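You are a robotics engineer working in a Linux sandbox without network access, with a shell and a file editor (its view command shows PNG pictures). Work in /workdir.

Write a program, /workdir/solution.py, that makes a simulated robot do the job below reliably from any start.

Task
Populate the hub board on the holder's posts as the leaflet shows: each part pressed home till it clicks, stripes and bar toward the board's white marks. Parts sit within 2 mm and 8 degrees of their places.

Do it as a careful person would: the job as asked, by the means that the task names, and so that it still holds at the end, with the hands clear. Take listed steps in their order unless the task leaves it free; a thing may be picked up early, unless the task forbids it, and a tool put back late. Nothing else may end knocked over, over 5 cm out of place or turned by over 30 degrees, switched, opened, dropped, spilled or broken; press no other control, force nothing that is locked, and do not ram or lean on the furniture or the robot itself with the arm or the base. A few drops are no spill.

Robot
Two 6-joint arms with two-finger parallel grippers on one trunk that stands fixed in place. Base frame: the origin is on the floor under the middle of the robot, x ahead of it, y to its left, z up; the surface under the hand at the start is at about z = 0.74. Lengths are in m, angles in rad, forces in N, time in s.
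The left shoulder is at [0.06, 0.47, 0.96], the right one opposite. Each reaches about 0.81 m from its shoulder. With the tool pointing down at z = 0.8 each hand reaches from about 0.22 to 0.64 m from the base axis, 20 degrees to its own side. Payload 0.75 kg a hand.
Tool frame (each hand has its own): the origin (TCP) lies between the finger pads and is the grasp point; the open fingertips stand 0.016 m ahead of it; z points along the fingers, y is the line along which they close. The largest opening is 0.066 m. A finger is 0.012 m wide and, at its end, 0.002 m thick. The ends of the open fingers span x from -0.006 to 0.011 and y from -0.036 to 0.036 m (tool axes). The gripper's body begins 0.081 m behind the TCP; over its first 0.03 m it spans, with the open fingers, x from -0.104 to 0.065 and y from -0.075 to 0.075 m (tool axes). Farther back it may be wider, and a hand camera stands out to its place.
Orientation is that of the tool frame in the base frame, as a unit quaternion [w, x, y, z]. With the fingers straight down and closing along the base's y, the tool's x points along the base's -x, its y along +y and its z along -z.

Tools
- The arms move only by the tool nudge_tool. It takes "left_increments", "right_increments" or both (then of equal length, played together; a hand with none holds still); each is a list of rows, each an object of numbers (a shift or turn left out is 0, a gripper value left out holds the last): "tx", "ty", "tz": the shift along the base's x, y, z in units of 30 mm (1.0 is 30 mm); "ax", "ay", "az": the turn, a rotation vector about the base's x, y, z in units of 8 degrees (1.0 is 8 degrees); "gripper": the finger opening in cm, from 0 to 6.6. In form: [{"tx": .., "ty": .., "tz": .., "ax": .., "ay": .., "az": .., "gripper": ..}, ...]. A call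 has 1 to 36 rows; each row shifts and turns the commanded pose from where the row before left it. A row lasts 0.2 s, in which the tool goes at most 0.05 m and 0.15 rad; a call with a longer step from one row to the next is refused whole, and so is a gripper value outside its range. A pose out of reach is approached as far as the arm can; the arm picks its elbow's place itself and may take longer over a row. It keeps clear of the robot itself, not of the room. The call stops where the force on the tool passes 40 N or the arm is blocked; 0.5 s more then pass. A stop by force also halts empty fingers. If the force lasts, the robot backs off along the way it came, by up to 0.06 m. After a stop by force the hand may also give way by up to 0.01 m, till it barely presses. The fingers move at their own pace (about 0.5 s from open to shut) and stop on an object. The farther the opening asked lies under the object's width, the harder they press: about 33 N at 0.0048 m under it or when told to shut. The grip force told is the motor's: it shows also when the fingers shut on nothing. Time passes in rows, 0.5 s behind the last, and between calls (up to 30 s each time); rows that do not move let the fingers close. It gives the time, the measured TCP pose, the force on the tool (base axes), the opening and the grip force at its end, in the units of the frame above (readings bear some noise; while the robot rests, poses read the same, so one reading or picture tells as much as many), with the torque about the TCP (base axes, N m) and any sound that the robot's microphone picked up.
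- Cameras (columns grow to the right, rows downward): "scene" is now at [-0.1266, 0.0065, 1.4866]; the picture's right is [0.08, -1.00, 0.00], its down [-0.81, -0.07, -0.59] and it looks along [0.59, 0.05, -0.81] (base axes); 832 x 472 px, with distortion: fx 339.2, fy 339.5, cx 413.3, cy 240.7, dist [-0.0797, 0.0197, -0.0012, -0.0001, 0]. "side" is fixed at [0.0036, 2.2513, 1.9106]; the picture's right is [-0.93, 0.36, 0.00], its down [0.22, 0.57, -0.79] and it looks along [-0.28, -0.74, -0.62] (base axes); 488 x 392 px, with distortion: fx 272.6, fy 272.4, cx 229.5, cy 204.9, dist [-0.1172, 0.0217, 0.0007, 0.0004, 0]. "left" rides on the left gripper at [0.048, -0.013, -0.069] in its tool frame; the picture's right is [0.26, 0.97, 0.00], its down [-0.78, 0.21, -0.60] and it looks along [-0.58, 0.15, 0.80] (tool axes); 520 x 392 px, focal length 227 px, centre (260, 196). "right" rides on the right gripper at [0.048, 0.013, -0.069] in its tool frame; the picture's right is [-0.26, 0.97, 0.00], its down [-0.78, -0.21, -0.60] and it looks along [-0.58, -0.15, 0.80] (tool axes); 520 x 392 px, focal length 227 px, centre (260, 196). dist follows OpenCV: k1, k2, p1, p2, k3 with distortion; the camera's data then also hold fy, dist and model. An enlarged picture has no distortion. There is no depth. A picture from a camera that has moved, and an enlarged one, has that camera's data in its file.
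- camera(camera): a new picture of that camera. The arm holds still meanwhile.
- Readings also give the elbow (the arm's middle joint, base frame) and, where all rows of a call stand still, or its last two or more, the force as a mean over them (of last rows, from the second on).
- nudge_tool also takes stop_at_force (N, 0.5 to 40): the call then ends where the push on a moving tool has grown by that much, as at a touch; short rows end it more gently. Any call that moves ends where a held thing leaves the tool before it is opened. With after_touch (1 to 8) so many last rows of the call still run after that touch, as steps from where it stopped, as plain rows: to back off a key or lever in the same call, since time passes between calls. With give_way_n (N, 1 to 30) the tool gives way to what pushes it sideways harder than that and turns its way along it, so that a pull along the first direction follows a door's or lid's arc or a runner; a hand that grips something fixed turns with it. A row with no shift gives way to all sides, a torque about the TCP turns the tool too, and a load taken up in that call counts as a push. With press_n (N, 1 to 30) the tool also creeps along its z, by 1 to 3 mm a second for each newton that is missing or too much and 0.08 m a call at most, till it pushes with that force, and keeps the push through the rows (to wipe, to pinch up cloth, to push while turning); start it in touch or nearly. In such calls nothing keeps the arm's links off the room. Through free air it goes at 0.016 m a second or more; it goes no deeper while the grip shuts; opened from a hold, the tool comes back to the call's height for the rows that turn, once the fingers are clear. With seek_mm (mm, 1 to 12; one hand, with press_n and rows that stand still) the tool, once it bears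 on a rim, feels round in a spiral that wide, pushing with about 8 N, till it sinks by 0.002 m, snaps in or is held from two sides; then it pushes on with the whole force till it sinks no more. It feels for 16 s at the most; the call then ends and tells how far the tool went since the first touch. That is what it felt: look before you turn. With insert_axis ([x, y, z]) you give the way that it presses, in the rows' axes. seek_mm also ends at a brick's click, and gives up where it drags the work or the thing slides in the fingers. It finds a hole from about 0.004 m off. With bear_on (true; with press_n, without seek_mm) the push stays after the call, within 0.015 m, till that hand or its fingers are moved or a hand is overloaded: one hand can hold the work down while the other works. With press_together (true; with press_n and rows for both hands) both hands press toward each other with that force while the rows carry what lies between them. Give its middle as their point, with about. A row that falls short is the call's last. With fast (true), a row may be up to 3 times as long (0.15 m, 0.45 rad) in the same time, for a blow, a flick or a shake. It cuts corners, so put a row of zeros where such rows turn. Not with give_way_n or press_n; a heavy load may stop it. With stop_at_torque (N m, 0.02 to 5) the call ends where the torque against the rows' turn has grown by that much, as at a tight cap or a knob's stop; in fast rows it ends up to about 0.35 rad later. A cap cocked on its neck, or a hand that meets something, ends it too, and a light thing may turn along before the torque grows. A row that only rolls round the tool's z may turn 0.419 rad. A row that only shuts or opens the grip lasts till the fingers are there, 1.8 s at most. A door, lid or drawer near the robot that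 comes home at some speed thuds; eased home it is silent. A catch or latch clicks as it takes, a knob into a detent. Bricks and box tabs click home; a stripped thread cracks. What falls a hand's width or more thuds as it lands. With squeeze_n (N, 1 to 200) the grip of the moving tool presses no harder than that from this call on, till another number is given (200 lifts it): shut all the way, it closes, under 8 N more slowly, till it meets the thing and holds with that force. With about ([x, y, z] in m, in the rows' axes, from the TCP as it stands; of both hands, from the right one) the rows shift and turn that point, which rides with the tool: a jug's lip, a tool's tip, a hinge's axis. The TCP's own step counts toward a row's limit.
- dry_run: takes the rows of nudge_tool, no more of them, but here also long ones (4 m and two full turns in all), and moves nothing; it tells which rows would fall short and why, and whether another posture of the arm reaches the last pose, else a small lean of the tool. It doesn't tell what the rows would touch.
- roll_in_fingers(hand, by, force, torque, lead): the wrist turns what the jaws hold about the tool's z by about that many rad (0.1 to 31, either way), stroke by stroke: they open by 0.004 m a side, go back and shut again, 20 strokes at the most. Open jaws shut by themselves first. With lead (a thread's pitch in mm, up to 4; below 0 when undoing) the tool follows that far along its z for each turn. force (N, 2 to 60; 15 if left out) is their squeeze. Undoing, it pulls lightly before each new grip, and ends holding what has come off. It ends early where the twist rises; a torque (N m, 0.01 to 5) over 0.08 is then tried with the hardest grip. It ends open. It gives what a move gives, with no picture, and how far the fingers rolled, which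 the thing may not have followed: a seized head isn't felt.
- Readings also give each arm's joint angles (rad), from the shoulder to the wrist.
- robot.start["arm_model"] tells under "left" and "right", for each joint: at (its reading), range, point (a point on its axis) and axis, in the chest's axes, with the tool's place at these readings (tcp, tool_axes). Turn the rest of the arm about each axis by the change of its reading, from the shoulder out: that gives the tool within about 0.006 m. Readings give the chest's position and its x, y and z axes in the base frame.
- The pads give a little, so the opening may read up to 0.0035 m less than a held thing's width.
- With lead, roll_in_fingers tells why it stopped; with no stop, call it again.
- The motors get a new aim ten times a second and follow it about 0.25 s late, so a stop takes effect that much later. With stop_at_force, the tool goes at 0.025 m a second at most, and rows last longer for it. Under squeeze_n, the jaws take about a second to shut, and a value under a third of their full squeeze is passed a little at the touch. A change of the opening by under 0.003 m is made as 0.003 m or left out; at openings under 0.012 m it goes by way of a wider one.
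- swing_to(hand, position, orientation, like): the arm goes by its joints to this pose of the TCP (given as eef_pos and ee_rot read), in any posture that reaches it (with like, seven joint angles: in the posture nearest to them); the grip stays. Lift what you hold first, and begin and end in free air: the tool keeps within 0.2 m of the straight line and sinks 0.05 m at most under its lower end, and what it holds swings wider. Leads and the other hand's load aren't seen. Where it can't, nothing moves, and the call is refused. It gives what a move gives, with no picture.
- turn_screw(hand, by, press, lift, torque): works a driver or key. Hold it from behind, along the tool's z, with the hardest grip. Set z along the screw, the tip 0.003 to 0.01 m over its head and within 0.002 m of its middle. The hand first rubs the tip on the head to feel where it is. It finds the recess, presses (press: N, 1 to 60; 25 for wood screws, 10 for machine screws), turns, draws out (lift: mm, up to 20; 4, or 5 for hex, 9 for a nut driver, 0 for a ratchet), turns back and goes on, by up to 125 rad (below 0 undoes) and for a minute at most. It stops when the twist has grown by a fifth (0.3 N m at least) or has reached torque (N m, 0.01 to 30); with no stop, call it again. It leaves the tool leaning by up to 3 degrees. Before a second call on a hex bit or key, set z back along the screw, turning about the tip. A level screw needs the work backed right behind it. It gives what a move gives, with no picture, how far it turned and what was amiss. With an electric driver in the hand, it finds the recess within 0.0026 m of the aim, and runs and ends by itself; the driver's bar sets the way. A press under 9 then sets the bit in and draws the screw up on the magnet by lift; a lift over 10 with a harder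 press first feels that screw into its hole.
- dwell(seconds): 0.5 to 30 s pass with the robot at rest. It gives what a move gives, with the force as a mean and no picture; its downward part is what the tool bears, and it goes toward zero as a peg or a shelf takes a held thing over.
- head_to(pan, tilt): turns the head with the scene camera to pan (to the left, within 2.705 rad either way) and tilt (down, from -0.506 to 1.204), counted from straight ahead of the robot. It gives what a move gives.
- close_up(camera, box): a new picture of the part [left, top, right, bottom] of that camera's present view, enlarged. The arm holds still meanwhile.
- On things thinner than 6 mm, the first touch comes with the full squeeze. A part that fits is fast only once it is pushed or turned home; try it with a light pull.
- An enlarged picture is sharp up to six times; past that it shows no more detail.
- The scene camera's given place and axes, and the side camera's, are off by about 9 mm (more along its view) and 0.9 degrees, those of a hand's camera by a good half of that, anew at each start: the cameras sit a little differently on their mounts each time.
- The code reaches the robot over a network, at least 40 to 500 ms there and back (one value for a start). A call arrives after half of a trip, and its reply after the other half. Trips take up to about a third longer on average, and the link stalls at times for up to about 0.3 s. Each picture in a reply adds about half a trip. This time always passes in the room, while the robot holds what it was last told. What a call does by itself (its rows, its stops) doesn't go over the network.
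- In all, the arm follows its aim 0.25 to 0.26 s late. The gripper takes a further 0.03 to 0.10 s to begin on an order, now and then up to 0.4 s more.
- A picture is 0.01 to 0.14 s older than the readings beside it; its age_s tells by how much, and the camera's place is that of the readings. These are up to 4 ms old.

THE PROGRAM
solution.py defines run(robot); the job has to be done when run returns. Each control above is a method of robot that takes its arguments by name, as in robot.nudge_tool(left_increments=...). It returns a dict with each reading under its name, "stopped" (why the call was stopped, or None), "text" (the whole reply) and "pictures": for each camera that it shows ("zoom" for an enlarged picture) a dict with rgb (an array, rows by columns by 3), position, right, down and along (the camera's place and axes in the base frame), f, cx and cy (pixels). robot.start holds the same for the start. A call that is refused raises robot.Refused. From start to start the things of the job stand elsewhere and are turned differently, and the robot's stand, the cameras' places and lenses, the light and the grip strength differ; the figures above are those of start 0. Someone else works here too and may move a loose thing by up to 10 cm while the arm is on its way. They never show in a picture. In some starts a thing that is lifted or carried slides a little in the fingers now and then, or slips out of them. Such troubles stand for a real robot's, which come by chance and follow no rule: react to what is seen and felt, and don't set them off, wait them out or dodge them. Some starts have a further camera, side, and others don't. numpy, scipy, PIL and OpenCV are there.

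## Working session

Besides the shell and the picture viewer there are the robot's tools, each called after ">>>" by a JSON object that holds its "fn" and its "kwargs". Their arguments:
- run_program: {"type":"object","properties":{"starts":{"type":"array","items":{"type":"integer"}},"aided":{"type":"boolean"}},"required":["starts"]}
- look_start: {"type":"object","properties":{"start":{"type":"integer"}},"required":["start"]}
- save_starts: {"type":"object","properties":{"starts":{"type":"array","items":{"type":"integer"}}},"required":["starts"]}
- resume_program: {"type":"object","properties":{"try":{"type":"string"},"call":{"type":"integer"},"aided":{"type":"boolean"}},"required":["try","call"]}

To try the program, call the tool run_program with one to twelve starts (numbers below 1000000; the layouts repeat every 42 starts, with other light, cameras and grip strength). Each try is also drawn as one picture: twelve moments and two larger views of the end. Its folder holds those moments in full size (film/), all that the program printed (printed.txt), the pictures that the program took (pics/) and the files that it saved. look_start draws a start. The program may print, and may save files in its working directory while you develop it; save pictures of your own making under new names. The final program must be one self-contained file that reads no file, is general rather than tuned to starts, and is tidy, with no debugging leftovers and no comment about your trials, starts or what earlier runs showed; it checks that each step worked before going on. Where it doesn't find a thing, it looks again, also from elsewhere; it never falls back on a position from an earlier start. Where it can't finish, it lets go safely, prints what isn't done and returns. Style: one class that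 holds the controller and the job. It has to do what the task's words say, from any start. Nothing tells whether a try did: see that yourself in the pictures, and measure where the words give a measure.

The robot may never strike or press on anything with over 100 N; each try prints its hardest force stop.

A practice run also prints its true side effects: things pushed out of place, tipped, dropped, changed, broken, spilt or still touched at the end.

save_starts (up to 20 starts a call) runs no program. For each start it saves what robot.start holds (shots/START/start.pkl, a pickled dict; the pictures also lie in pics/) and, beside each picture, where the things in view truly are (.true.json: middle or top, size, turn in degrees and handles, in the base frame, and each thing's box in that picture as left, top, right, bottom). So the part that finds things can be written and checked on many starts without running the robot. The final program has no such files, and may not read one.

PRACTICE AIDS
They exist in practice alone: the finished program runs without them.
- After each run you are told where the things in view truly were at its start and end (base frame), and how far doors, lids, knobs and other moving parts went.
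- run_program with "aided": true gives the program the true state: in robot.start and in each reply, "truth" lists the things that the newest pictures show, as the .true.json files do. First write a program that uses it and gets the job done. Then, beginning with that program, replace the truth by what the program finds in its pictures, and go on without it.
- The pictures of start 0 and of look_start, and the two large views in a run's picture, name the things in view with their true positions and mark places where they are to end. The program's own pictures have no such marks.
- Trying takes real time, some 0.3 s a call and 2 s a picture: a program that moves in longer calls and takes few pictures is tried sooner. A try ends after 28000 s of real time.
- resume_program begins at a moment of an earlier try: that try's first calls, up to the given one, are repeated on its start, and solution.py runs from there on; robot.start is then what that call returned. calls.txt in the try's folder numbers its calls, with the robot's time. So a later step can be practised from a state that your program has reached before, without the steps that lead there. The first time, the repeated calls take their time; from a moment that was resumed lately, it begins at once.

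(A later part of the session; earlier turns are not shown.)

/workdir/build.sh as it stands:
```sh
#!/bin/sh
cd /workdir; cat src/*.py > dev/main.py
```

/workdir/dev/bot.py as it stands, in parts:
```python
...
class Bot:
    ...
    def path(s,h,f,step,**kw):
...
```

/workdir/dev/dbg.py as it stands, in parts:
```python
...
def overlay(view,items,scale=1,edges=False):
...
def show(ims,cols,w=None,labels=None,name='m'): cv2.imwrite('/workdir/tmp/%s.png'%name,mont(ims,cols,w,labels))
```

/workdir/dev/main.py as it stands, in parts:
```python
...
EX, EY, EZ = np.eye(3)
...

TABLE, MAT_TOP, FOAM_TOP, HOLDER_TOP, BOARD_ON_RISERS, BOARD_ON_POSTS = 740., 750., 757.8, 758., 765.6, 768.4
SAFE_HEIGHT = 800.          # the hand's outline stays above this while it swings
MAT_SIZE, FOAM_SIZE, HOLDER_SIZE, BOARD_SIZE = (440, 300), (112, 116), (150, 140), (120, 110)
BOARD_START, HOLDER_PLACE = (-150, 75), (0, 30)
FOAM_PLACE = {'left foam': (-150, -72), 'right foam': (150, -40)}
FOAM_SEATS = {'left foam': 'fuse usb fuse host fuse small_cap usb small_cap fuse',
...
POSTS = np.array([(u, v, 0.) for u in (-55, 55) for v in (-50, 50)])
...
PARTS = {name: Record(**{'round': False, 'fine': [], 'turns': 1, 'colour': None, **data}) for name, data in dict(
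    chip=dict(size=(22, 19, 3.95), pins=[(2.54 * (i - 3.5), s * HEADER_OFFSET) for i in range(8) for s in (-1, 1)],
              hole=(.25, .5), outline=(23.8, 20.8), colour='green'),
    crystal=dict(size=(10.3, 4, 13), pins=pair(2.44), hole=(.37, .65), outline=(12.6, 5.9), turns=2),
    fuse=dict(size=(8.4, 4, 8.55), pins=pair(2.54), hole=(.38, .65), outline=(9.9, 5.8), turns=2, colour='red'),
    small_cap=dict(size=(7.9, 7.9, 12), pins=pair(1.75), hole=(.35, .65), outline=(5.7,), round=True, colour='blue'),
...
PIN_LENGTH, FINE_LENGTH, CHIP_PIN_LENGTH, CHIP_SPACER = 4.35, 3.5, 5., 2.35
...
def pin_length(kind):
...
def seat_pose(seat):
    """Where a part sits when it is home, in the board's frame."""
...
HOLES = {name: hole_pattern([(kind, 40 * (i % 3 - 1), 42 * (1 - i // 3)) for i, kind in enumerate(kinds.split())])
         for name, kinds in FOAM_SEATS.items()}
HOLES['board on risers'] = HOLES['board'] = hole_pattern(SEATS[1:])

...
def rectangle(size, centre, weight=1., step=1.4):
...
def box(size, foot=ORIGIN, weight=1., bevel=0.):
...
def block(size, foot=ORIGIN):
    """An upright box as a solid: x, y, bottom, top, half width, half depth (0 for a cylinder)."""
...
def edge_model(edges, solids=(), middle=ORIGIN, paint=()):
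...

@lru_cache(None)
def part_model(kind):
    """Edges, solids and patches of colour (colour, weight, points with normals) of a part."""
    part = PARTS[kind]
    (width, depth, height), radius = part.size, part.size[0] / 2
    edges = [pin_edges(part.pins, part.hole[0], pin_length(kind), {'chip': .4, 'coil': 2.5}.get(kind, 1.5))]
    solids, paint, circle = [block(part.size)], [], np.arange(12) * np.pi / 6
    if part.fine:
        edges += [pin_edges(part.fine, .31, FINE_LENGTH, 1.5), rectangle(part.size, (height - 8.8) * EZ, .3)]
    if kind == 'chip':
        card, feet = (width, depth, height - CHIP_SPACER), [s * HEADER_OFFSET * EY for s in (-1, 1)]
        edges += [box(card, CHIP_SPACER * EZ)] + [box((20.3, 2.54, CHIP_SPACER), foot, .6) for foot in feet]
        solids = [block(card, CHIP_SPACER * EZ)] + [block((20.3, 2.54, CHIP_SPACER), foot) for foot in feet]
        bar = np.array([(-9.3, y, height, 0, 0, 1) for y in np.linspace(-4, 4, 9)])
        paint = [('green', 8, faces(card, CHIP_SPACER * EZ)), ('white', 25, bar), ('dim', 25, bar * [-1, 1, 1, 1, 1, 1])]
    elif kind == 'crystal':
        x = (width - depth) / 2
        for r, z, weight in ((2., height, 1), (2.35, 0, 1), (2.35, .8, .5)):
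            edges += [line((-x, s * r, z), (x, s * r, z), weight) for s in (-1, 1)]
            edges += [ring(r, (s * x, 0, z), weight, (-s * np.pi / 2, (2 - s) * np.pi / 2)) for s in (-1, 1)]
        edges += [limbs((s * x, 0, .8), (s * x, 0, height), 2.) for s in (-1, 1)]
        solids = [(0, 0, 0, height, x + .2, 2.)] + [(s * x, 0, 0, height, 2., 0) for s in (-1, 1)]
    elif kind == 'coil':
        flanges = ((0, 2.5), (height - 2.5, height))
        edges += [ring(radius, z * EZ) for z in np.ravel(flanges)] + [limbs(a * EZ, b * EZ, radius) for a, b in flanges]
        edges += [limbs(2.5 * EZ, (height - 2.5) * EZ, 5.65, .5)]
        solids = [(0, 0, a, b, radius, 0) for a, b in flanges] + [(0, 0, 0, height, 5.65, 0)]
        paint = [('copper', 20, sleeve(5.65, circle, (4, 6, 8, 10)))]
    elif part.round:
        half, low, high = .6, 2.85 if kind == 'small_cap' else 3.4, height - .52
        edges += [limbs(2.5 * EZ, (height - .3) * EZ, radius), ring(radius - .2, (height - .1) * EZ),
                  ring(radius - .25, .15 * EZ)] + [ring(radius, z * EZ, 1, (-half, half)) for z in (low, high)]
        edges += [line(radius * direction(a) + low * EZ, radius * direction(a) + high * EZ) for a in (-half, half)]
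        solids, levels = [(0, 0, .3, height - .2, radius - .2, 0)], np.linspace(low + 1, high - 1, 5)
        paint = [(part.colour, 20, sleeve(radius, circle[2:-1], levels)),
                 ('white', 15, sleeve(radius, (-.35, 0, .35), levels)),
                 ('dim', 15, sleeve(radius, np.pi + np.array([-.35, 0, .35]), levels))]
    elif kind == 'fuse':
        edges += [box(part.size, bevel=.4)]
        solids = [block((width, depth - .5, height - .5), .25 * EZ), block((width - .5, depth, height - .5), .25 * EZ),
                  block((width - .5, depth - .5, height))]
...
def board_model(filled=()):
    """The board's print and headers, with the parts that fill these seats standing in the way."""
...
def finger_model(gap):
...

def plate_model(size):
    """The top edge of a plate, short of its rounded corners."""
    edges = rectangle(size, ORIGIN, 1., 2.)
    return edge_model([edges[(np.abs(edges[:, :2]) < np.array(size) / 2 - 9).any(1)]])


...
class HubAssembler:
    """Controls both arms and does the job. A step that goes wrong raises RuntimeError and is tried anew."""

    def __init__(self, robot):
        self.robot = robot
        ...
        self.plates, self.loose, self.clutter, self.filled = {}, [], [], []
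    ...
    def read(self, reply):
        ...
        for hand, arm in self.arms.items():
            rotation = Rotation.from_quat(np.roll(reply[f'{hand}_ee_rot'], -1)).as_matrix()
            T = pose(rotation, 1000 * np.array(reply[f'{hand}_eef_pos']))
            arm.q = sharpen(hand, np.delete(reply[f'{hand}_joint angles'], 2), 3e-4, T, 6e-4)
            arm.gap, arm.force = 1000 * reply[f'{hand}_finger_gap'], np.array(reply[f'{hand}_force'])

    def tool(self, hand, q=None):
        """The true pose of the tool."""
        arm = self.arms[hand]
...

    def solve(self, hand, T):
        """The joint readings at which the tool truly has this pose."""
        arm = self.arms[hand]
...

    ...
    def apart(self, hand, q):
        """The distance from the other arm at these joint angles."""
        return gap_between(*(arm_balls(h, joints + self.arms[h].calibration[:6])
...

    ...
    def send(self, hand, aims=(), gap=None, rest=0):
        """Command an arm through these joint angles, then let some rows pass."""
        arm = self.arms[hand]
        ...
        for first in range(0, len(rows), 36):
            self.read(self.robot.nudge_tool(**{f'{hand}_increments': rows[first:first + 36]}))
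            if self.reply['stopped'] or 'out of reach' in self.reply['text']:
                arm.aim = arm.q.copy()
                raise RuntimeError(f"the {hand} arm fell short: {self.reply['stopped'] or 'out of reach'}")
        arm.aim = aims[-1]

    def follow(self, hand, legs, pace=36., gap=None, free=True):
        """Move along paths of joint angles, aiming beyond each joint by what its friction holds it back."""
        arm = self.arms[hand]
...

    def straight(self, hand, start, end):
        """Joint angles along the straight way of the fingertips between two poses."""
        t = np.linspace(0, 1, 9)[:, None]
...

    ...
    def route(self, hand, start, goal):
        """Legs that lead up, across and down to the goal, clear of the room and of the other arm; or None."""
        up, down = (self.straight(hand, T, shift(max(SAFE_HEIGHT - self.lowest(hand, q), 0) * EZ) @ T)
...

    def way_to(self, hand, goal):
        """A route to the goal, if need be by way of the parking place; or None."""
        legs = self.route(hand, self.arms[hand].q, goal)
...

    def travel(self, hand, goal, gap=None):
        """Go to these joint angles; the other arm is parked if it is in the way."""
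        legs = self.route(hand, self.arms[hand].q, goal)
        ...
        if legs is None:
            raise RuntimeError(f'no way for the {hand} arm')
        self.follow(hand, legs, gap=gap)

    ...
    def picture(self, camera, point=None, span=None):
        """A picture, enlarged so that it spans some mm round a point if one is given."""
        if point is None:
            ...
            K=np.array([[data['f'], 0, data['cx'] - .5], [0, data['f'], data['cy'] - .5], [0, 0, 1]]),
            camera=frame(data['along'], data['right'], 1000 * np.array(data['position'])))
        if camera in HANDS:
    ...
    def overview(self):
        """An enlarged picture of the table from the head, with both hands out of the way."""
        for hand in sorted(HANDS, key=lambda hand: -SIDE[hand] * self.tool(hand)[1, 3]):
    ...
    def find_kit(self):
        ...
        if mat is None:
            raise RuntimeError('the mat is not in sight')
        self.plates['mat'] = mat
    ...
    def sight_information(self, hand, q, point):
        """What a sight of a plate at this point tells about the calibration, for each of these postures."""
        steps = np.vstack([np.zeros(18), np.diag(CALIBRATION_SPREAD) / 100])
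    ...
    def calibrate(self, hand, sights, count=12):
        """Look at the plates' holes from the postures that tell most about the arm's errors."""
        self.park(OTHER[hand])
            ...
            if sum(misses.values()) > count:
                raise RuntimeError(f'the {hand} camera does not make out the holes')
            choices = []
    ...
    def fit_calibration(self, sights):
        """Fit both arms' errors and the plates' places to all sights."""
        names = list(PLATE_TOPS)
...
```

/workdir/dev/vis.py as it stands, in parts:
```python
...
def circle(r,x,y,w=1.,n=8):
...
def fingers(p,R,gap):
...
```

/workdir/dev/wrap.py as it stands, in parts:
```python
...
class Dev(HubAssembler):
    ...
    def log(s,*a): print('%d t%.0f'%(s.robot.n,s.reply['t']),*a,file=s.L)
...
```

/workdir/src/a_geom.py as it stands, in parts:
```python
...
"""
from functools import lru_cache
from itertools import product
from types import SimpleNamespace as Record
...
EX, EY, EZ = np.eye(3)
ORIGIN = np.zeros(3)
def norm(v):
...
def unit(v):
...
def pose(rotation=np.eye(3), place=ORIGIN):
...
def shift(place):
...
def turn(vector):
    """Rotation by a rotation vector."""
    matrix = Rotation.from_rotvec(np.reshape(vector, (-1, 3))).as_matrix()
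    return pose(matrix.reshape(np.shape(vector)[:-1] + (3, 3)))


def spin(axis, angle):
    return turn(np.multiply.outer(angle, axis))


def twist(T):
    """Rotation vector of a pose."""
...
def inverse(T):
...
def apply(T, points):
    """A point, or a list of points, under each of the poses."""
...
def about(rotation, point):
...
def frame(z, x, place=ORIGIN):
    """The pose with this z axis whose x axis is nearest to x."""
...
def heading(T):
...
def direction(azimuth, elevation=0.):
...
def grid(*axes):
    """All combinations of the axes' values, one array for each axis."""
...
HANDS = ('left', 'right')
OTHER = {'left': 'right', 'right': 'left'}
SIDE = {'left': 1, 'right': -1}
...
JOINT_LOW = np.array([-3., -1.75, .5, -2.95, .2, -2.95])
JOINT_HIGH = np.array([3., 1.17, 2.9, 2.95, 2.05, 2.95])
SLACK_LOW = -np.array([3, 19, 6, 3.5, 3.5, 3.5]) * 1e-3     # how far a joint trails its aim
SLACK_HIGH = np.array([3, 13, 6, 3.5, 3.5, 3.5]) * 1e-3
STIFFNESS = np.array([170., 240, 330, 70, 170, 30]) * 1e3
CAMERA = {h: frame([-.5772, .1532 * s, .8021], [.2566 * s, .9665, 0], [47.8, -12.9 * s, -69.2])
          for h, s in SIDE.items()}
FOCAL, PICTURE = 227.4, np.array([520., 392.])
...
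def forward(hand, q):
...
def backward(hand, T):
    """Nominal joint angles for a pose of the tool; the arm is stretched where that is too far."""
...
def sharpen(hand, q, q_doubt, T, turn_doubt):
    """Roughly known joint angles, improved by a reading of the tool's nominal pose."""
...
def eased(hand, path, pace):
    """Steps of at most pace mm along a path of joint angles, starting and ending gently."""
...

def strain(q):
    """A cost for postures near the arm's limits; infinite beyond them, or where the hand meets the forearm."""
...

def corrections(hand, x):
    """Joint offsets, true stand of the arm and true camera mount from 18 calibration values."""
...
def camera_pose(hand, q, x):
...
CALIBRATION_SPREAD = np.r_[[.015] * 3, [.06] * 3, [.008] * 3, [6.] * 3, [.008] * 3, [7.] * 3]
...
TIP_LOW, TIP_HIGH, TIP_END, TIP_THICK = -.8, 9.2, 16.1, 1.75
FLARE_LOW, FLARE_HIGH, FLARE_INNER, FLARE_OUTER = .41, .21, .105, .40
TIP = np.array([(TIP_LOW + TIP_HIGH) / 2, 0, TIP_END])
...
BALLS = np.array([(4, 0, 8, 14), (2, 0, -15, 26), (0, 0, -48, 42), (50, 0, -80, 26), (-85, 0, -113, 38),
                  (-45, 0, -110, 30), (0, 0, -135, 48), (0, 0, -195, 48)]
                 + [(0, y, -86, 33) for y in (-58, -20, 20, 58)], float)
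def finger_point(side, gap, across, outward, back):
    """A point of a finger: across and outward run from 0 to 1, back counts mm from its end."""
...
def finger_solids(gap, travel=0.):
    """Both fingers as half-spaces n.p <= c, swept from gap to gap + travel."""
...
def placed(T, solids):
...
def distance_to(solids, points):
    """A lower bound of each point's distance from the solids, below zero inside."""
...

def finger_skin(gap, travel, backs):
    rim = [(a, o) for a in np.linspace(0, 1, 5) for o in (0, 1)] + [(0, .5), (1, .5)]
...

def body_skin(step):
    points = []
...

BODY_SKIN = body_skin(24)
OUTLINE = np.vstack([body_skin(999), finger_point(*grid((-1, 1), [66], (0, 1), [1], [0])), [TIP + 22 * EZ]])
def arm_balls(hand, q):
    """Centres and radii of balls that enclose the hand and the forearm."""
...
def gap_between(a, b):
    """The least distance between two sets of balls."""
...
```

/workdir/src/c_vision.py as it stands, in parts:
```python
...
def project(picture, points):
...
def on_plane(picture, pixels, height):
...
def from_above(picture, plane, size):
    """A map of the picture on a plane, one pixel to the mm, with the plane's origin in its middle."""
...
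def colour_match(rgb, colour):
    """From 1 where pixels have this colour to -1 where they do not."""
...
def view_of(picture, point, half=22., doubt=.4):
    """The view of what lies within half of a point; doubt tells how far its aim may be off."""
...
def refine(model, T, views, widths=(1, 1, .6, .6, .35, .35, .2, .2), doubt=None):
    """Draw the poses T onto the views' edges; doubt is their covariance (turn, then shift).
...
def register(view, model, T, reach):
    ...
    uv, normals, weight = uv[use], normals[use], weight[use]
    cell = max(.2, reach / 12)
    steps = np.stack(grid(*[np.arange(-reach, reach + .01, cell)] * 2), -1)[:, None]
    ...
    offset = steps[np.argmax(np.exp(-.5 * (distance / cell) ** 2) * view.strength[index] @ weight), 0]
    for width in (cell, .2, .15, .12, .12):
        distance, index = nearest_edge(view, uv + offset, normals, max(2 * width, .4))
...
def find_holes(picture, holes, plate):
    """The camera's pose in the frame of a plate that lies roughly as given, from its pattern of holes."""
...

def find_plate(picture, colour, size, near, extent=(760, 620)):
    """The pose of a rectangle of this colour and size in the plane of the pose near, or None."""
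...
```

```bash
cd /workdir; python - <<'E'
import sys,glob; sys.path.insert(0,'/workdir/dev')
from dbg import *
np.set_printoptions(precision=0)
M=pickle.load(open('runs/034_start24/moves.pkl','rb'))
for h in ('left',):
  C=None
  for m in M:
    if m['h']!=h or not len(m['aims']): continue
    if C is None: C=forward(h,m['aim0'])
    T=forward(h,np.vstack([m['aim0'],m['aims']]))
    C=pose((T[-1]@inverse(T[0]))[:3,:3]@C[:3,:3],C[:3,3]+T[-1,:3,3]-T[0,:3,3])
    B=forward(h,m['q'])
    if m['n']<101 or m['n'] in(108,117,119,120,128,137,139,140,148,157): print(m['n'],len(m['aims']),C[:3,3]-B[:3,3],'world',twist(C@inverse(B))*1e3,'tool',twist(inverse(B)@C)*1e3,'joint',(backward(h,C)-m['q'])*1e3,np.round(m['q']*100))
E
```

```text
2 8 [ 0.  1. -3.] world [ 2. -8. -3.] tool [-2. -8.  3.] joint [  1.  -1.  11.  -7. -16.   0.] [ 52. -22. 213.   0. 122.  52.]
6 14 [ 1. -3. -1.] world [  4. -22.  -7.] tool [-23.  -4.  -3.] joint [  8.   9.  -7. -20.  -2.  11.] [112.  70. 124. -52. 155.  -2.]
8 7 [ 2. -0. -2.] world [ -0. -27.   6.] tool [-22.   6. -15.] joint [  2.  11.  -1. -25.   1.  31.] [105.  79. 128. -93. 130.  -5.]
11 37 [ 5. -1. 16.] world [-39. -38.  13.] tool [-2. 55. 12.] joint [-10. -30.  13.  35. -22. -21.] [ 25.  77. 106.  60. 129. 247.]
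14 65 [ 1. -5.  2.] world [-19.  -5. -20.] tool [ 2. 28.  1.] joint [ -6.   6.  -6. -71.  -8.  60.] [ 124.   66.  171. -201.   46. -183.]
17 42 [2. 0. 8.] world [  4. -23.  10.] tool [-14. -20.   6.] joint [  4. -18.   2. -13. -17.  15.] [ 35.  36. 185.  90.  56. -76.]
19 12 [ 1. -4.  4.] world [ -6. -21.   9.] tool [-20. -14.  -1.] joint [  9.   6. -18. -38.   5.  36.] [113.  75. 117. -32.  65.  19.]
22 38 [ 2.  0. -2.] world [-25.  -7.   7.] tool [-19.  18.  -5.] joint [  -4.    6.   14.  132.  -13. -129.] [ 86.  68. 149. 112.  34. 281.]
24 15 [ 2. -0. -3.] world [-24.   2.  -6.] tool [-11.  21.   4.] joint [ -8.  18. -13.  26.  12. -25.] [ 25.  81. 125.  82. 106. 166.]
26 18 [ 3. -4.  4.] world [-12. -13. -20.] tool [ 3. 12. 23.] joint [ -1.  17. -45.  -9.  21.   3.] [ 65.  99. 105. 119.  97.  37.]
28 14 [ 2.  0. -4.] world [ 4.  1. -9.] tool [-7.  4.  4.] joint [ -0.  16. -17.  -9.   5.   0.] [  7.  73. 151. 119. 116.   1.]
30 11 [-1. -1. -5.] world [ 9. 13. -9.] tool [-13.  12.   3.] joint [  2.  12.  -7. -39.  -1.  33.] [ 42.  31. 214. 195.  35. -85.]
32 12 [ 3. -4.  4.] world [-16.  -4. -18.] tool [ 6. 22.  8.] joint [ -8.   8. -21. -44.  20.  32.] [ 90.  68. 168. 218.  36. -28.]
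34 5 [ 3. -3.  3.] world [-17.  -3. -17.] tool [ 7. 23.  6.] joint [ -9.   9. -20. -39.  23.  29.] [ 89.  68. 168. 218.  36. -29.]
36 5 [-0. -5.  2.] world [-16.   2. -26.] tool [-1. 29.  7.] joint [ -5.  11. -20. -51.  25.  40.] [ 89.  67. 168. 220.  37. -30.]
38 18 [-1.  2. -1.] world [11. -4.  5.] tool [-11.  -4.  -5.] joint [  3.  -3.   6. -12.  -2.  12.] [ 51. -21. 210.   3. 126.  50.]
83 17 [ 2. -4.  4.] world [-32.  -7.  -5.] tool [ 0. 33.  0.] joint [ -5.  -5.   3.  31. -23. -25.] [ 76.  72. 117.  12.  86. 244.]
85 6 [ 2.  1. 14.] world [-27.  -8.  -3.] tool [11. 26. -4.] joint [-11. -27.   2.  21.  -0. -21.] [ 69.  63. 126. -17. 106. 220.]
91 7 [ 1.  0. 10.] world [-31.  -5.  -2.] tool [13. 28.  7.] joint [-10. -20.   6.  27.   1. -25.] [ 67.  45. 154.  45. 104. 170.]
93 8 [ 6. -1.  3.] world [-25. -13.  -3.] tool [ 7. 27.  2.] joint [-10.   8. -13.  53.   1. -53.] [ 48.  57. 155.  75.  52. 166.]
95 10 [0. 2. 5.] world [-10.  -5.  -8.] tool [ 6.  6. 11.] joint [ -7. -10.  -2.   5.  11. -15.] [ 34.  33. 173.  42. 122. 115.]
97 8 [ 6. -0.  2.] world [-14. -13.  -8.] tool [ 7. 15. 12.] joint [ -5.  14. -26.  14.  12. -17.] [  7.  59. 152.  82.  96. 110.]
99 11 [ 2. -2.  9.] world [-43. -18.  -4.] tool [-11.  45.  -2.] joint [ -7. -26.  20.  30. -38. -29.] [ 83.  43. 173.  -4.  67. 304.]
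100 6 [-1. -2. -3.] world [-24.   2. -11.] tool [-18.  19.   5.] joint [ -5.   1.  16.  37. -33. -39.] [ 82.  44. 174.  -2.  65. 303.]
108 7 [ 0. -1. -5.] world [-24.  -2.  -7.] tool [-14.  20.   2.] joint [ -6.   5.  18.  30. -41. -32.] [ 82.  44. 173.  -2.  66. 303.]
117 2 [ 4. -1.  7.] world [-46. -15.   5.] tool [-13.  45. -11.] joint [-13. -20.  18.  41. -40. -34.] [ 82.  43. 175.  -0.  63. 301.]
119 50 [ 2. -5.  2.] world [-36. -23. -17.] tool [-29.  35.  -6.] joint [ -3.  -3.  16. -55. -50.  56.] [  95.   74.  136.  -82.   60. -196.]
120 9 [-1. -2. -3.] world [-27. -14. -15.] tool [-25.  23.  -4.] joint [ -1.  -2.  28. -52. -50.  57.] [  95.   73.  136.  -82.   60. -196.]
128 8 [ 0. -2. -3.] world [-21. -12. -16.] tool [-22.  19.   1.] joint [ -3.   1.  20. -41. -42.  40.] [  95.   73.  137.  -82.   60. -195.]
137 2 [ 4. -2. 15.] world [-47. -31.  -8.] tool [-30.  45. -18.] joint [ -7. -31.  23. -46. -43.  49.] [  95.   73.  137.  -82.   59. -195.]
139 45 [ 0. -3. 12.] world [-44.  -2.   5.] tool [ 5. 43. -5.] joint [ -6. -31.  18.  27. -23. -13.] [ 97.  68. 124.   6. 112. 246.]
140 8 [-0. -1. -4.] world [-21.  11.  -7.] tool [-10.  22.   6.] joint [ -6.   2.  13.  26. -25. -25.] [ 98.  67. 128.   5. 109. 247.]
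148 9 [ 0. -1. -2.] world [-23.  10.  -3.] tool [-9. 24.  2.] joint [ -8.  -2.  15.  26. -25. -22.] [ 98.  68. 127.   5. 110. 247.]
157 1 [ 4. -1. -0.] world [-29.   7.   5.] tool [-5. 29. -6.] joint [-13.  -0.   5.  27. -23. -20.] [ 98.  67. 128.   4. 108. 248.]
```

```bash
cd /workdir; python - <<'E'
import sys,glob; sys.path.insert(0,'/workdir/dev')
from dbg import *
ims=[]
for s in (0,24,31,7):
    p=pickle.load(open(f'runs/034_start{s}/p0005.pkl','rb')); print(p.K[0,0]); ims.append(p.rgb[...,::-1])
show(ims,2)
E
```

```text
831.8
832.0
831.8
832.3
```

View /workdir/tmp/m.png

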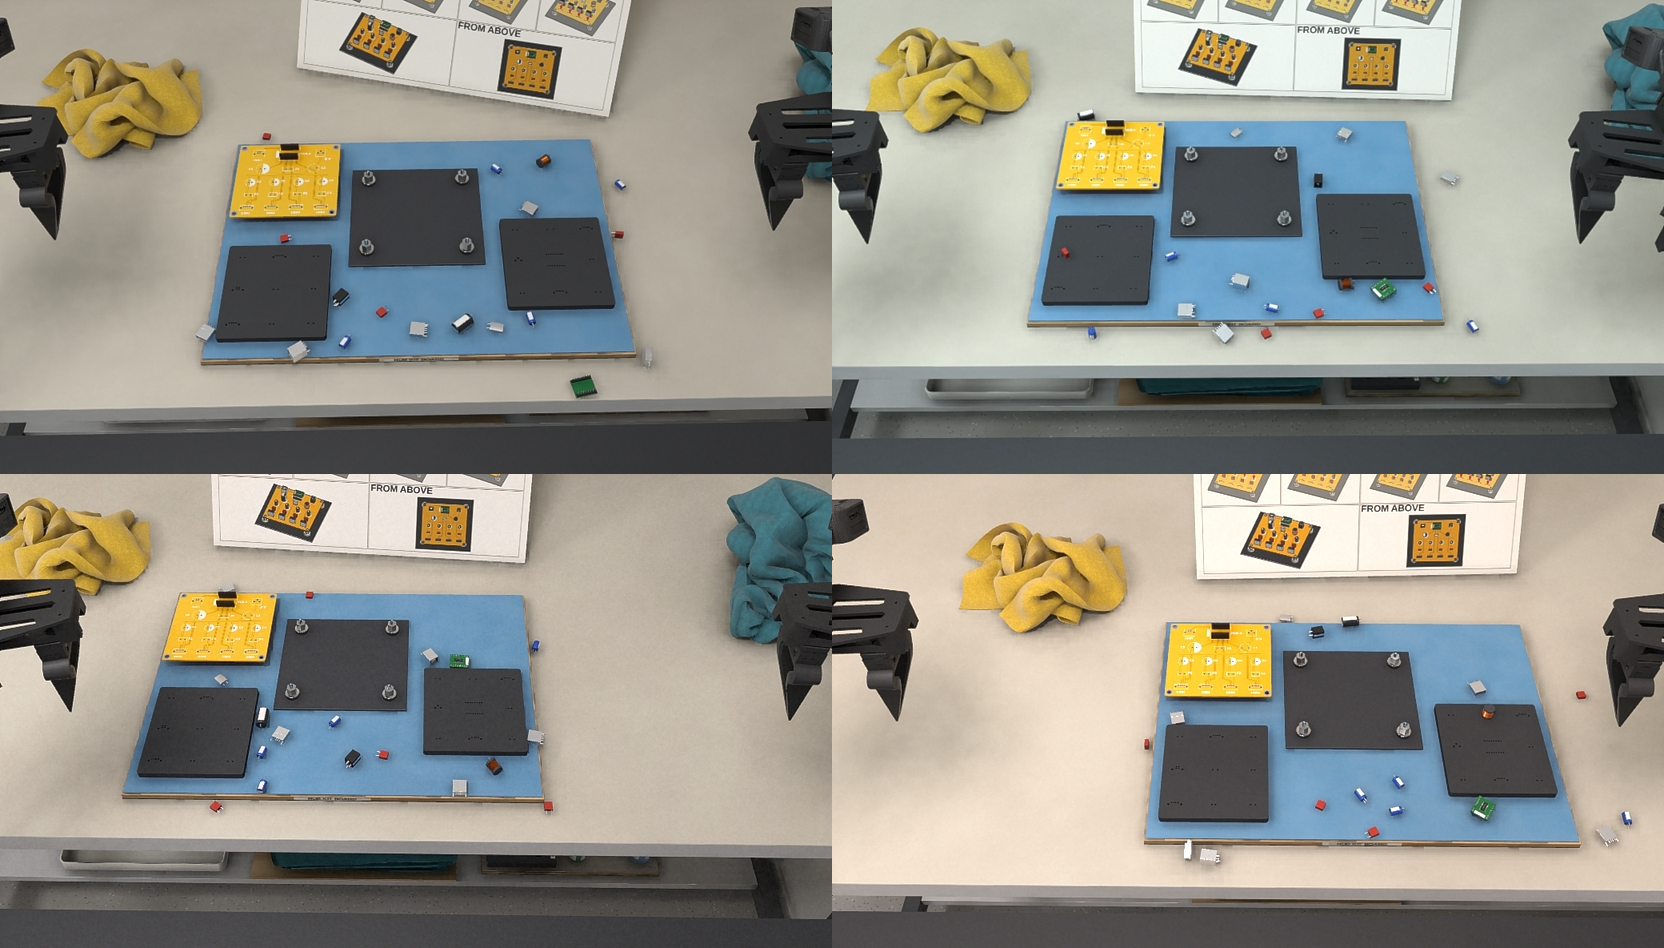

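```bash
cd /workdir; cat >> src/c_vision.py <<'E'


def odd_spots(picture, plane, size):
    """A map of how much each place on a plane differs from the lines of background that run through it."""
    image, inside = from_above(picture, plane, size)
    level = np.log(cv2.GaussianBlur(image, (0, 0), .8) + 15)
    level = level + 1.5 * (level - level.mean(2, keepdims=True))
    odd = np.min([norm(level - median_filter(level, shape)) for shape in ((51, 1, 1), (1, 51, 1))], 0)
    return cv2.GaussianBlur(np.minimum(odd, .5) * inside, (0, 0), 2.5)
E
./build.sh; cat > tmp/t3.py <<'E'
import sys,glob; sys.path.insert(0,'/workdir/dev')
from dbg import *
ims=[]; A=pickle.load(open('tmp/allparts.pkl','rb'))
for s,kit in ((0,(441,-5)),(24,(491,-5)),(31,(491,95)),(7,(441,-105))):
    p=pickle.load(open(f'runs/034_start{s}/p0005.pkl','rb')); mat=shift([*kit,750])@spin(EZ,-np.pi/2)
    t=time.time(); T=find_plate(p,'mat',MAT_SIZE,shift([450,0,750])@spin(EZ,-np.pi/2))
    v=view_of(p,T[:3,3],280,.1); r=refine(plate_model(MAT_SIZE),T[None],[v],(6,6,4,4,2,2,1.5,1,1))[0]; print(s,r.share,r.pose[:3,3],twist(r.pose@inverse(T))*1e3)
    p.camera=mat@inverse(r.pose)@p.camera
    odd=odd_spots(p,mat,(760,460)); im=from_above(p,mat,(760,460))[0].astype(np.uint8)[...,::-1].copy(); print(time.time()-t)
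    pk=(odd==cv2.dilate(odd,np.ones((13,13))))&(odd>.05)
    for y,x in zip(*np.nonzero(pk)): cv2.circle(im,(x,y),int(3+20*odd[y,x]),(255,0,255),1)
    for a in A:
        if a[0]==s:
            q=on_plane(p,project(p,np.array([a[2:5]])),750); u=apply(inverse(mat),q)[0,:2]+[380,230]; cv2.drawMarker(im,tuple(u.astype(int)),(0,255,0),0,5)
    cv2.rectangle(im,(160,80),(600,380),(0,0,255),1)
    ims.append(im[::-1])
show(ims,2,900)
E
python tmp/t3.py
```

```text
0 0.6768830186659843 [448.34   0.16 738.36] [-3.54  3.52 -1.21]
1.6194992065429688
24 0.7533105411270821 [487.65  14.28 729.64] [ 11.9  -22.14  14.12]
1.464820146560669
31 0.6359852202868245 [487.61  87.2  737.26] [-8.39  7.47 -3.88]
1.6924879550933838
7 0.5408122290498284 [ 430.39 -118.25  746.74] [-0.02 16.99  0.4 ]
1.6330773830413818
```

View /workdir/tmp/m.png

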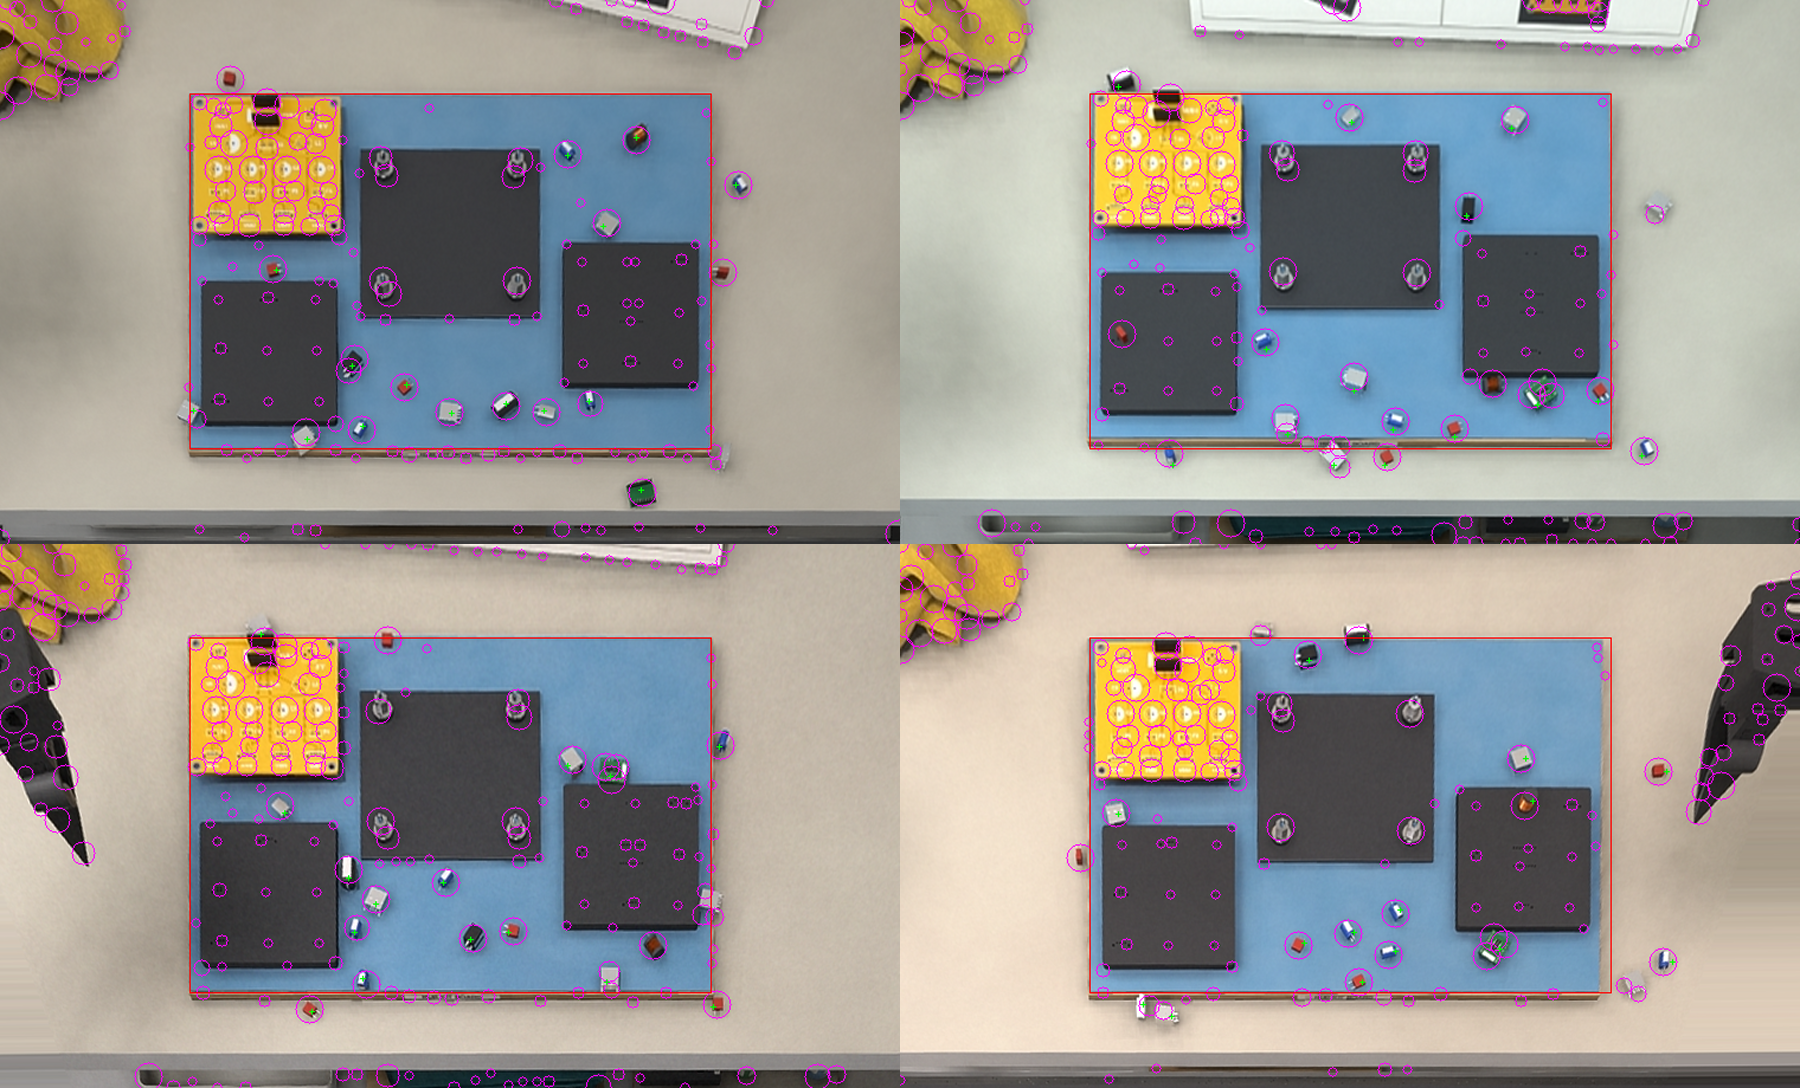

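```bash
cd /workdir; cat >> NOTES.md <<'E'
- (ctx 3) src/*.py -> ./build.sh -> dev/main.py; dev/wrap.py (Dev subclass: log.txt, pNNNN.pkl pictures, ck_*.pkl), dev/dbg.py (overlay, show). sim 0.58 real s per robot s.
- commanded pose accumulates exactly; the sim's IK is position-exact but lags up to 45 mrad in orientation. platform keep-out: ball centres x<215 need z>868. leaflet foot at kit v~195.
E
python - <<'E'
p='src/a_geom.py'; s=open(p).read()
a=s.index('def strain(q):'); b=s.index('def corrections(')
s=s[:a]+s[b:]
a=s.index('def finger_skin('); b=s.index('def body_skin(')
s=s[:a]+'''@lru_cache(None)
def finger_skin(gap, travel):
    """Points on the edges of both fingers, swept from gap to gap + travel."""
    ends = [finger_point(side, gap + travel * outward, across, outward, 0.) for side in (-1, 1)
            for across, outward in product(np.linspace(0, 1, 7), np.linspace(0, 1, 4)) if across % 1 * (outward % 1) == 0]
    backs = np.array([1.3, 2.6, 4, 5.5, 7.5, 10, 13, 17, 22, 29, 38, 50])
    return np.vstack(ends + [finger_point(side, gap + travel * outward, across, outward, backs)
                             for side, across, outward in product((-1, 1), (0, 1), (0, 1))])


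'''+s[b:]
s=s.replace("BODY_SKIN = body_skin(24)","BODY_SKIN = body_skin(30)")
s+='''

def over_platform(hand, q):
    """How far the arm stays above the space that the robot keeps free over its own platform."""
    centres = arm_balls(hand, q)[0]
    return np.maximum(centres[..., 2] - PLATFORM[1], 4 * (centres[..., 0] - PLATFORM[0])).min(-1)


def strain(hand, q):
    """A cost for postures near the arm's limits; infinite beyond them, or where the arm meets the robot."""
    fold = -85 * np.sin(q[:, 4]) * np.cos(q[:, 5]) - 87 * np.cos(q[:, 4])
    room = np.minimum(q - JOINT_LOW, JOINT_HIGH - q)
    cost = (np.maximum(1 - room / [.1, .1, .65, .2, .3, .2], 0) ** 2 * [1, 1, 8, 1, 1, 1]).sum(1)
    cost[(room < 0).any(1) | (fold > 95)] = np.inf
    live = np.flatnonzero(cost < np.inf)
    cost[live[over_platform(hand, q[live]) < 0]] = np.inf
    return cost
'''
s=s.replace("STIFFNESS = ","PLATFORM = (216., 868.)                                     # its front and its top, with the robot's margin\nSTIFFNESS = ")
s=s.replace('''    matrix = Rotation.from_rotvec(np.reshape(vector, (-1, 3))).as_matrix()
    return pose(matrix.reshape(np.shape(vector)[:-1] + (3, 3)))


def spin(axis, angle):
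    return turn(np.multiply.outer(angle, axis))
''','''    return spin(unit(vector), norm(vector))


def spin(axis, angle):
    K, angle = np.cross(np.eye(3), np.asarray(axis)[..., None, :]), np.asarray(angle)[..., None, None]
    return pose(np.eye(3) + np.sin(angle) * K + (1 - np.cos(angle)) * (K @ K))
''')
s=s.replace("from functools import lru_cache\n","from collections import Counter\nfrom functools import lru_cache\n")
open(p,'w').write(s)

p='src/c_vision.py'; s=open(p).read()
a=s.index('def find_plate('); b=s.index('def odd_spots(')
s=s[:a]+'''def find_corners(picture, colour, size, near, extent=(800, 640)):
    """The corners of a rectangle of this colour and size that lies in the plane of the pose near, or None."""
    image, inside = from_above(picture, near, extent)
    mask = cv2.morphologyEx(((colour_match(image, colour) > 0) * inside).astype(np.uint8), cv2.MORPH_OPEN, np.ones((3, 3)))
    mask, found = cv2.morphologyEx(mask, cv2.MORPH_CLOSE, np.ones((5, 5))), []
    for contour in cv2.findContours(mask, cv2.RETR_EXTERNAL, cv2.CHAIN_APPROX_NONE)[0]:
        centre, sides, angle = cv2.minAreaRect(contour)
        quarters = round(angle / 90)
        sides = np.roll(sides, quarters)
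        misfit = np.abs(sides / size - 1).max()
        if misfit < .13:
            found.append((misfit, shift([*centre, 0]) @ spin(EZ, np.radians(angle - 90 * quarters)), sides, contour[:, 0]))
    if not found:
        return None
    _, T, sides, contour = min(found, key=lambda plate: plate[0])
    points, lines = apply(inverse(T), np.c_[contour, 0 * contour[:, 0]])[:, :2], []
    for axis, sign in ((1, -1), (0, 1), (1, 1), (0, -1)):
        along, out = points[:, 1 - axis], sign * points[:, axis]
        slope, level = grid(np.linspace(-.06, .06, 41), sides[axis] / 2 - np.arange(0, 14, .5))
        best = np.argmax(np.exp(-(out - level[:, None] - slope[:, None] * along) ** 2).sum(1))
        lines.append(np.r_[np.roll([sign, -slope[best]], axis), -level[best] - .5])
    corners = np.cross(np.roll(lines, 1, 0), lines)
    return apply(near @ shift(np.r_[-np.array(extent) / 2, 0]) @ T, corners / corners[:, 2:] - EZ)


def plate_pose(corners):
    return frame(EZ, corners[1] + corners[2] - corners[0] - corners[3], corners.mean(0))


def camera_by_corners(picture, seen, true):
    """The pose from which a picture was taken, given where it seems to show some corners and where they are."""
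    start = inverse(picture.camera)
    _, r, t = cv2.solvePnP(true, project(picture, seen), picture.K, None, twist(start)[:, None], start[:3, 3:].copy(), True)
    return inverse(shift(t[:, 0]) @ turn(r[:, 0]))


'''+s[b:]
s=s.replace("cell = max(.2, reach / 12)","cell = max(.25, reach / 7)").replace("for width in (cell, .2, .15, .12, .12):","for width in (cell, cell / 2, cell / 2, .15 + cell / 9, .1 + cell / 9):")
open(p,'w').write(s)

p='src/b_kit.py'; s=open(p).read()
s=s.replace("HOLDER_TOP, BOARD_ON_RISERS, BOARD_ON_POSTS = 740., 750., 757.8, 758., 765.6, 768.4","HOLDER_TOP, BOARD_ON_RISERS, BOARD_ON_POSTS = 740., 750., 757.8, 753., 765.6, 768.4")
a=s.index('def plate_model(')
s=s[:a]+'''@lru_cache(None)
def holder_model():
    thickness = HOLDER_TOP - MAT_TOP
    return edge_model([box((*HOLDER_SIZE, thickness), -thickness * EZ)], [block((*HOLDER_SIZE, thickness), -thickness * EZ)])


@lru_cache(None)
def hull_points(kind):
    """Points whose hull is the part."""
    points = [(x, y, -pin_length(kind)) for x, y in PARTS[kind].pins]
    for x, y, bottom, top, a, b in part_model(kind).solids:
        rim = np.stack(grid((-a, a), (-b, b), [0]), -1) if b else a * direction(np.arange(24) * np.pi / 12)
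        points += [*(rim + (x, y, bottom)), *(rim + (x, y, top))]
    return np.array(points)


def middle_of(kind, T):
    return apply(T, part_model(kind).middle)


def resting_faces(kind):
    """The directions, in a part's frame, that can point up while it rests."""
    if kind == 'chip':
        return np.array([EZ, -EZ, EY, -EY, EX, -EX])
    count = 18 if PARTS[kind].round else 4
    return np.vstack([direction(np.arange(count) * 2 * np.pi / count), -EZ, EZ])


@lru_cache(None)
def resting_attitudes(kind):
    up = resting_faces(kind)
    return (spin(EZ, np.arange(45) * 2 * np.pi / 45)[:, None] @ inverse(frame(up, np.roll(up, 1, 1) + .01))).reshape(-1, 4, 4)


def levelling(kind, T):
    """The rotation vectors that would lay a part, at each of these poses, on the nearest face."""
    up, faces = T[..., 2, :3], resting_faces(kind)
    face = faces[np.argmax(up @ faces.T, -1)]
    if PARTS[kind].round:
        face = np.where(face[..., 2:] == 0, unit(up * [1, 1, 0]), face)
    return np.cross((T[..., :3, :3] @ face[..., None])[..., 0], EZ)
'''
open(p,'w').write(s)
E
cat > src/d_plan.py <<'E'


# ---------------------------------------------------------------- room for the hands
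# A relief is a map of the height of whatever stands on the table, one cell to the mm.

RELIEF_CORNER, RELIEF_SIZE = np.array([100, -560]), (800, 1120)
FINGER_ROOM = ((3., 0, 5.), (4., 1, 2.), (6., 2, .5), (9., 3, 0.))      # travel of the fingers, margin, cost
TIP_CLEARANCE = .85


def footprint(T, size):
    return apply(T, np.array([(-1, -1, 0), (1, -1, 0), (1, 1, 0), (-1, 1, 0)]) * np.r_[size[:2], 0] / 2)


def raise_relief(relief, points, height):
    cells = cv2.convexHull(np.round((points[:, :2] - RELIEF_CORNER)[:, ::-1]).astype(np.int32))
    x, y, w, h = cv2.boundingRect(np.clip(cells, 0, np.array(RELIEF_SIZE[::-1], np.int32) - 1))
    patch = cv2.fillConvexPoly(np.zeros((h, w), np.float32), cells - np.int32([x, y]), float(height))
    np.maximum(relief[y:y + h, x:x + w], patch, out=relief[y:y + h, x:x + w])


def widened(relief, radius):
    return cv2.dilate(relief, cv2.getStructuringElement(cv2.MORPH_ELLIPSE, (2 * radius + 1,) * 2))


def height_at(relief, points):
    x, y = (np.clip((points[..., i] - RELIEF_CORNER[i] + .5).astype(int), 0, RELIEF_SIZE[i] - 1) for i in (0, 1))
    return relief[x, y]


def headroom(relief, T, points):
    """How far points that ride with each of the poses stay above the relief."""
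    points = apply(T.astype(np.float32), points.astype(np.float32))
    return (points[..., 2] - height_at(relief, points)).min(-1)


# ---------------------------------------------------------------- holds
# A hold is a part's pose in the tool's frame. A set of holds has, for each, the width between the fingers and a cost.

def hold_set(holds, width, cost):
    return Record(hold=holds, width=np.broadcast_to(width, len(holds)), cost=np.broadcast_to(cost, len(holds)))


def subset(holds, index):
    return Record(**{name: values[index] for name, values in vars(holds).items()})


def joined(sets):
    return Record(**{name: np.concatenate([vars(one)[name] for one in sets]) for name in vars(sets[0])})


def with_cost(holds, cost, **fields):
    """Those holds whose cost stays finite with this added."""
    holds = Record(**{**vars(holds), **fields, 'cost': holds.cost + cost})
    return subset(holds, holds.cost < np.inf)


def width_in(kind, holds):
    """The width of a part between the fingers."""
    return np.round(2 * np.ptp(apply(holds, hull_points(kind))[..., 1], axis=-1)) / 2


def bite(kind, holds):
    """The area of a part that the pads surely cover, and how far its middle lies beside the part's axis."""
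    part, steps = PARTS[kind], np.linspace(-.43, .43, 7)
    core = np.array(part.size) * ((0, 0, 1) if part.round else {'chip': (1, 1, .5), 'crystal': (.8, .6, 1)}.get(kind, 1))
    points = np.unique(np.stack(grid(steps, steps, np.linspace(-.95, -.05, 10)), -1) * core, axis=0) + part.size[2] * EZ
    x, _, z = np.moveaxis(apply(holds.astype(np.float32), points.astype(np.float32)), -1, 0)
    back = TIP_END - z
    inside = np.min([back, x - TIP_LOW + FLARE_LOW * back, TIP_HIGH + FLARE_HIGH * back - x], 0)
    weight = np.clip((inside - 1) / 2 if part.round else (inside - .3) / 1.2, 0, 1)
    across = np.cross(holds[:, 1, :3], EZ)
    area = weight.mean(1) * core[2] * np.maximum(np.abs(across) @ core, 4)
    return area, np.abs((weight @ points * across).sum(1)) / (weight.sum(1) + 1e-6)


def bite_cost(kind, holds):
    area = bite(kind, holds)[0]
    return np.where(area > 4, 20 / (area + 1e-6), np.inf)


@lru_cache(None)
def hold_family(kind, quarter):
    """The holds that squeeze a part along its x axis (quarter 0) or along its y axis (quarter 1)."""
    size = PARTS[kind].size
    low = CHIP_SPACER if kind == 'chip' else 0
    pitch, across, depth = grid(np.radians(np.arange(-180, 180, 10)), np.arange(-7.5, 8, 1.5), np.linspace(-.6, 1.2, 13))
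    extent = np.maximum(np.abs(np.sin(pitch)) * size[1 - quarter] + np.abs(np.cos(pitch)) * (size[2] - low), 4.5) / 2
    holds = inverse(frame(-EZ, EY, (size[2] + low) / 2 * EZ) @ spin(EZ, -quarter * np.pi / 2) @ spin(EY, pitch)
                    @ shift(np.outer(across, EX) + np.outer(depth * extent, EZ) - TIP))
    return with_cost(hold_set(holds, size[quarter], 0.), bite_cost(kind, holds), aside=bite(kind, holds)[1])


def square_holds(kind, angles, keep=lambda holds: slice(None)):
    """The holds that squeeze a part along directions at these angles from its x axis."""
    sets = []
    for angle in angles:
        quarter = 0 if PARTS[kind].round else round(angle / (np.pi / 2)) % 2
        family = hold_family(kind, quarter)
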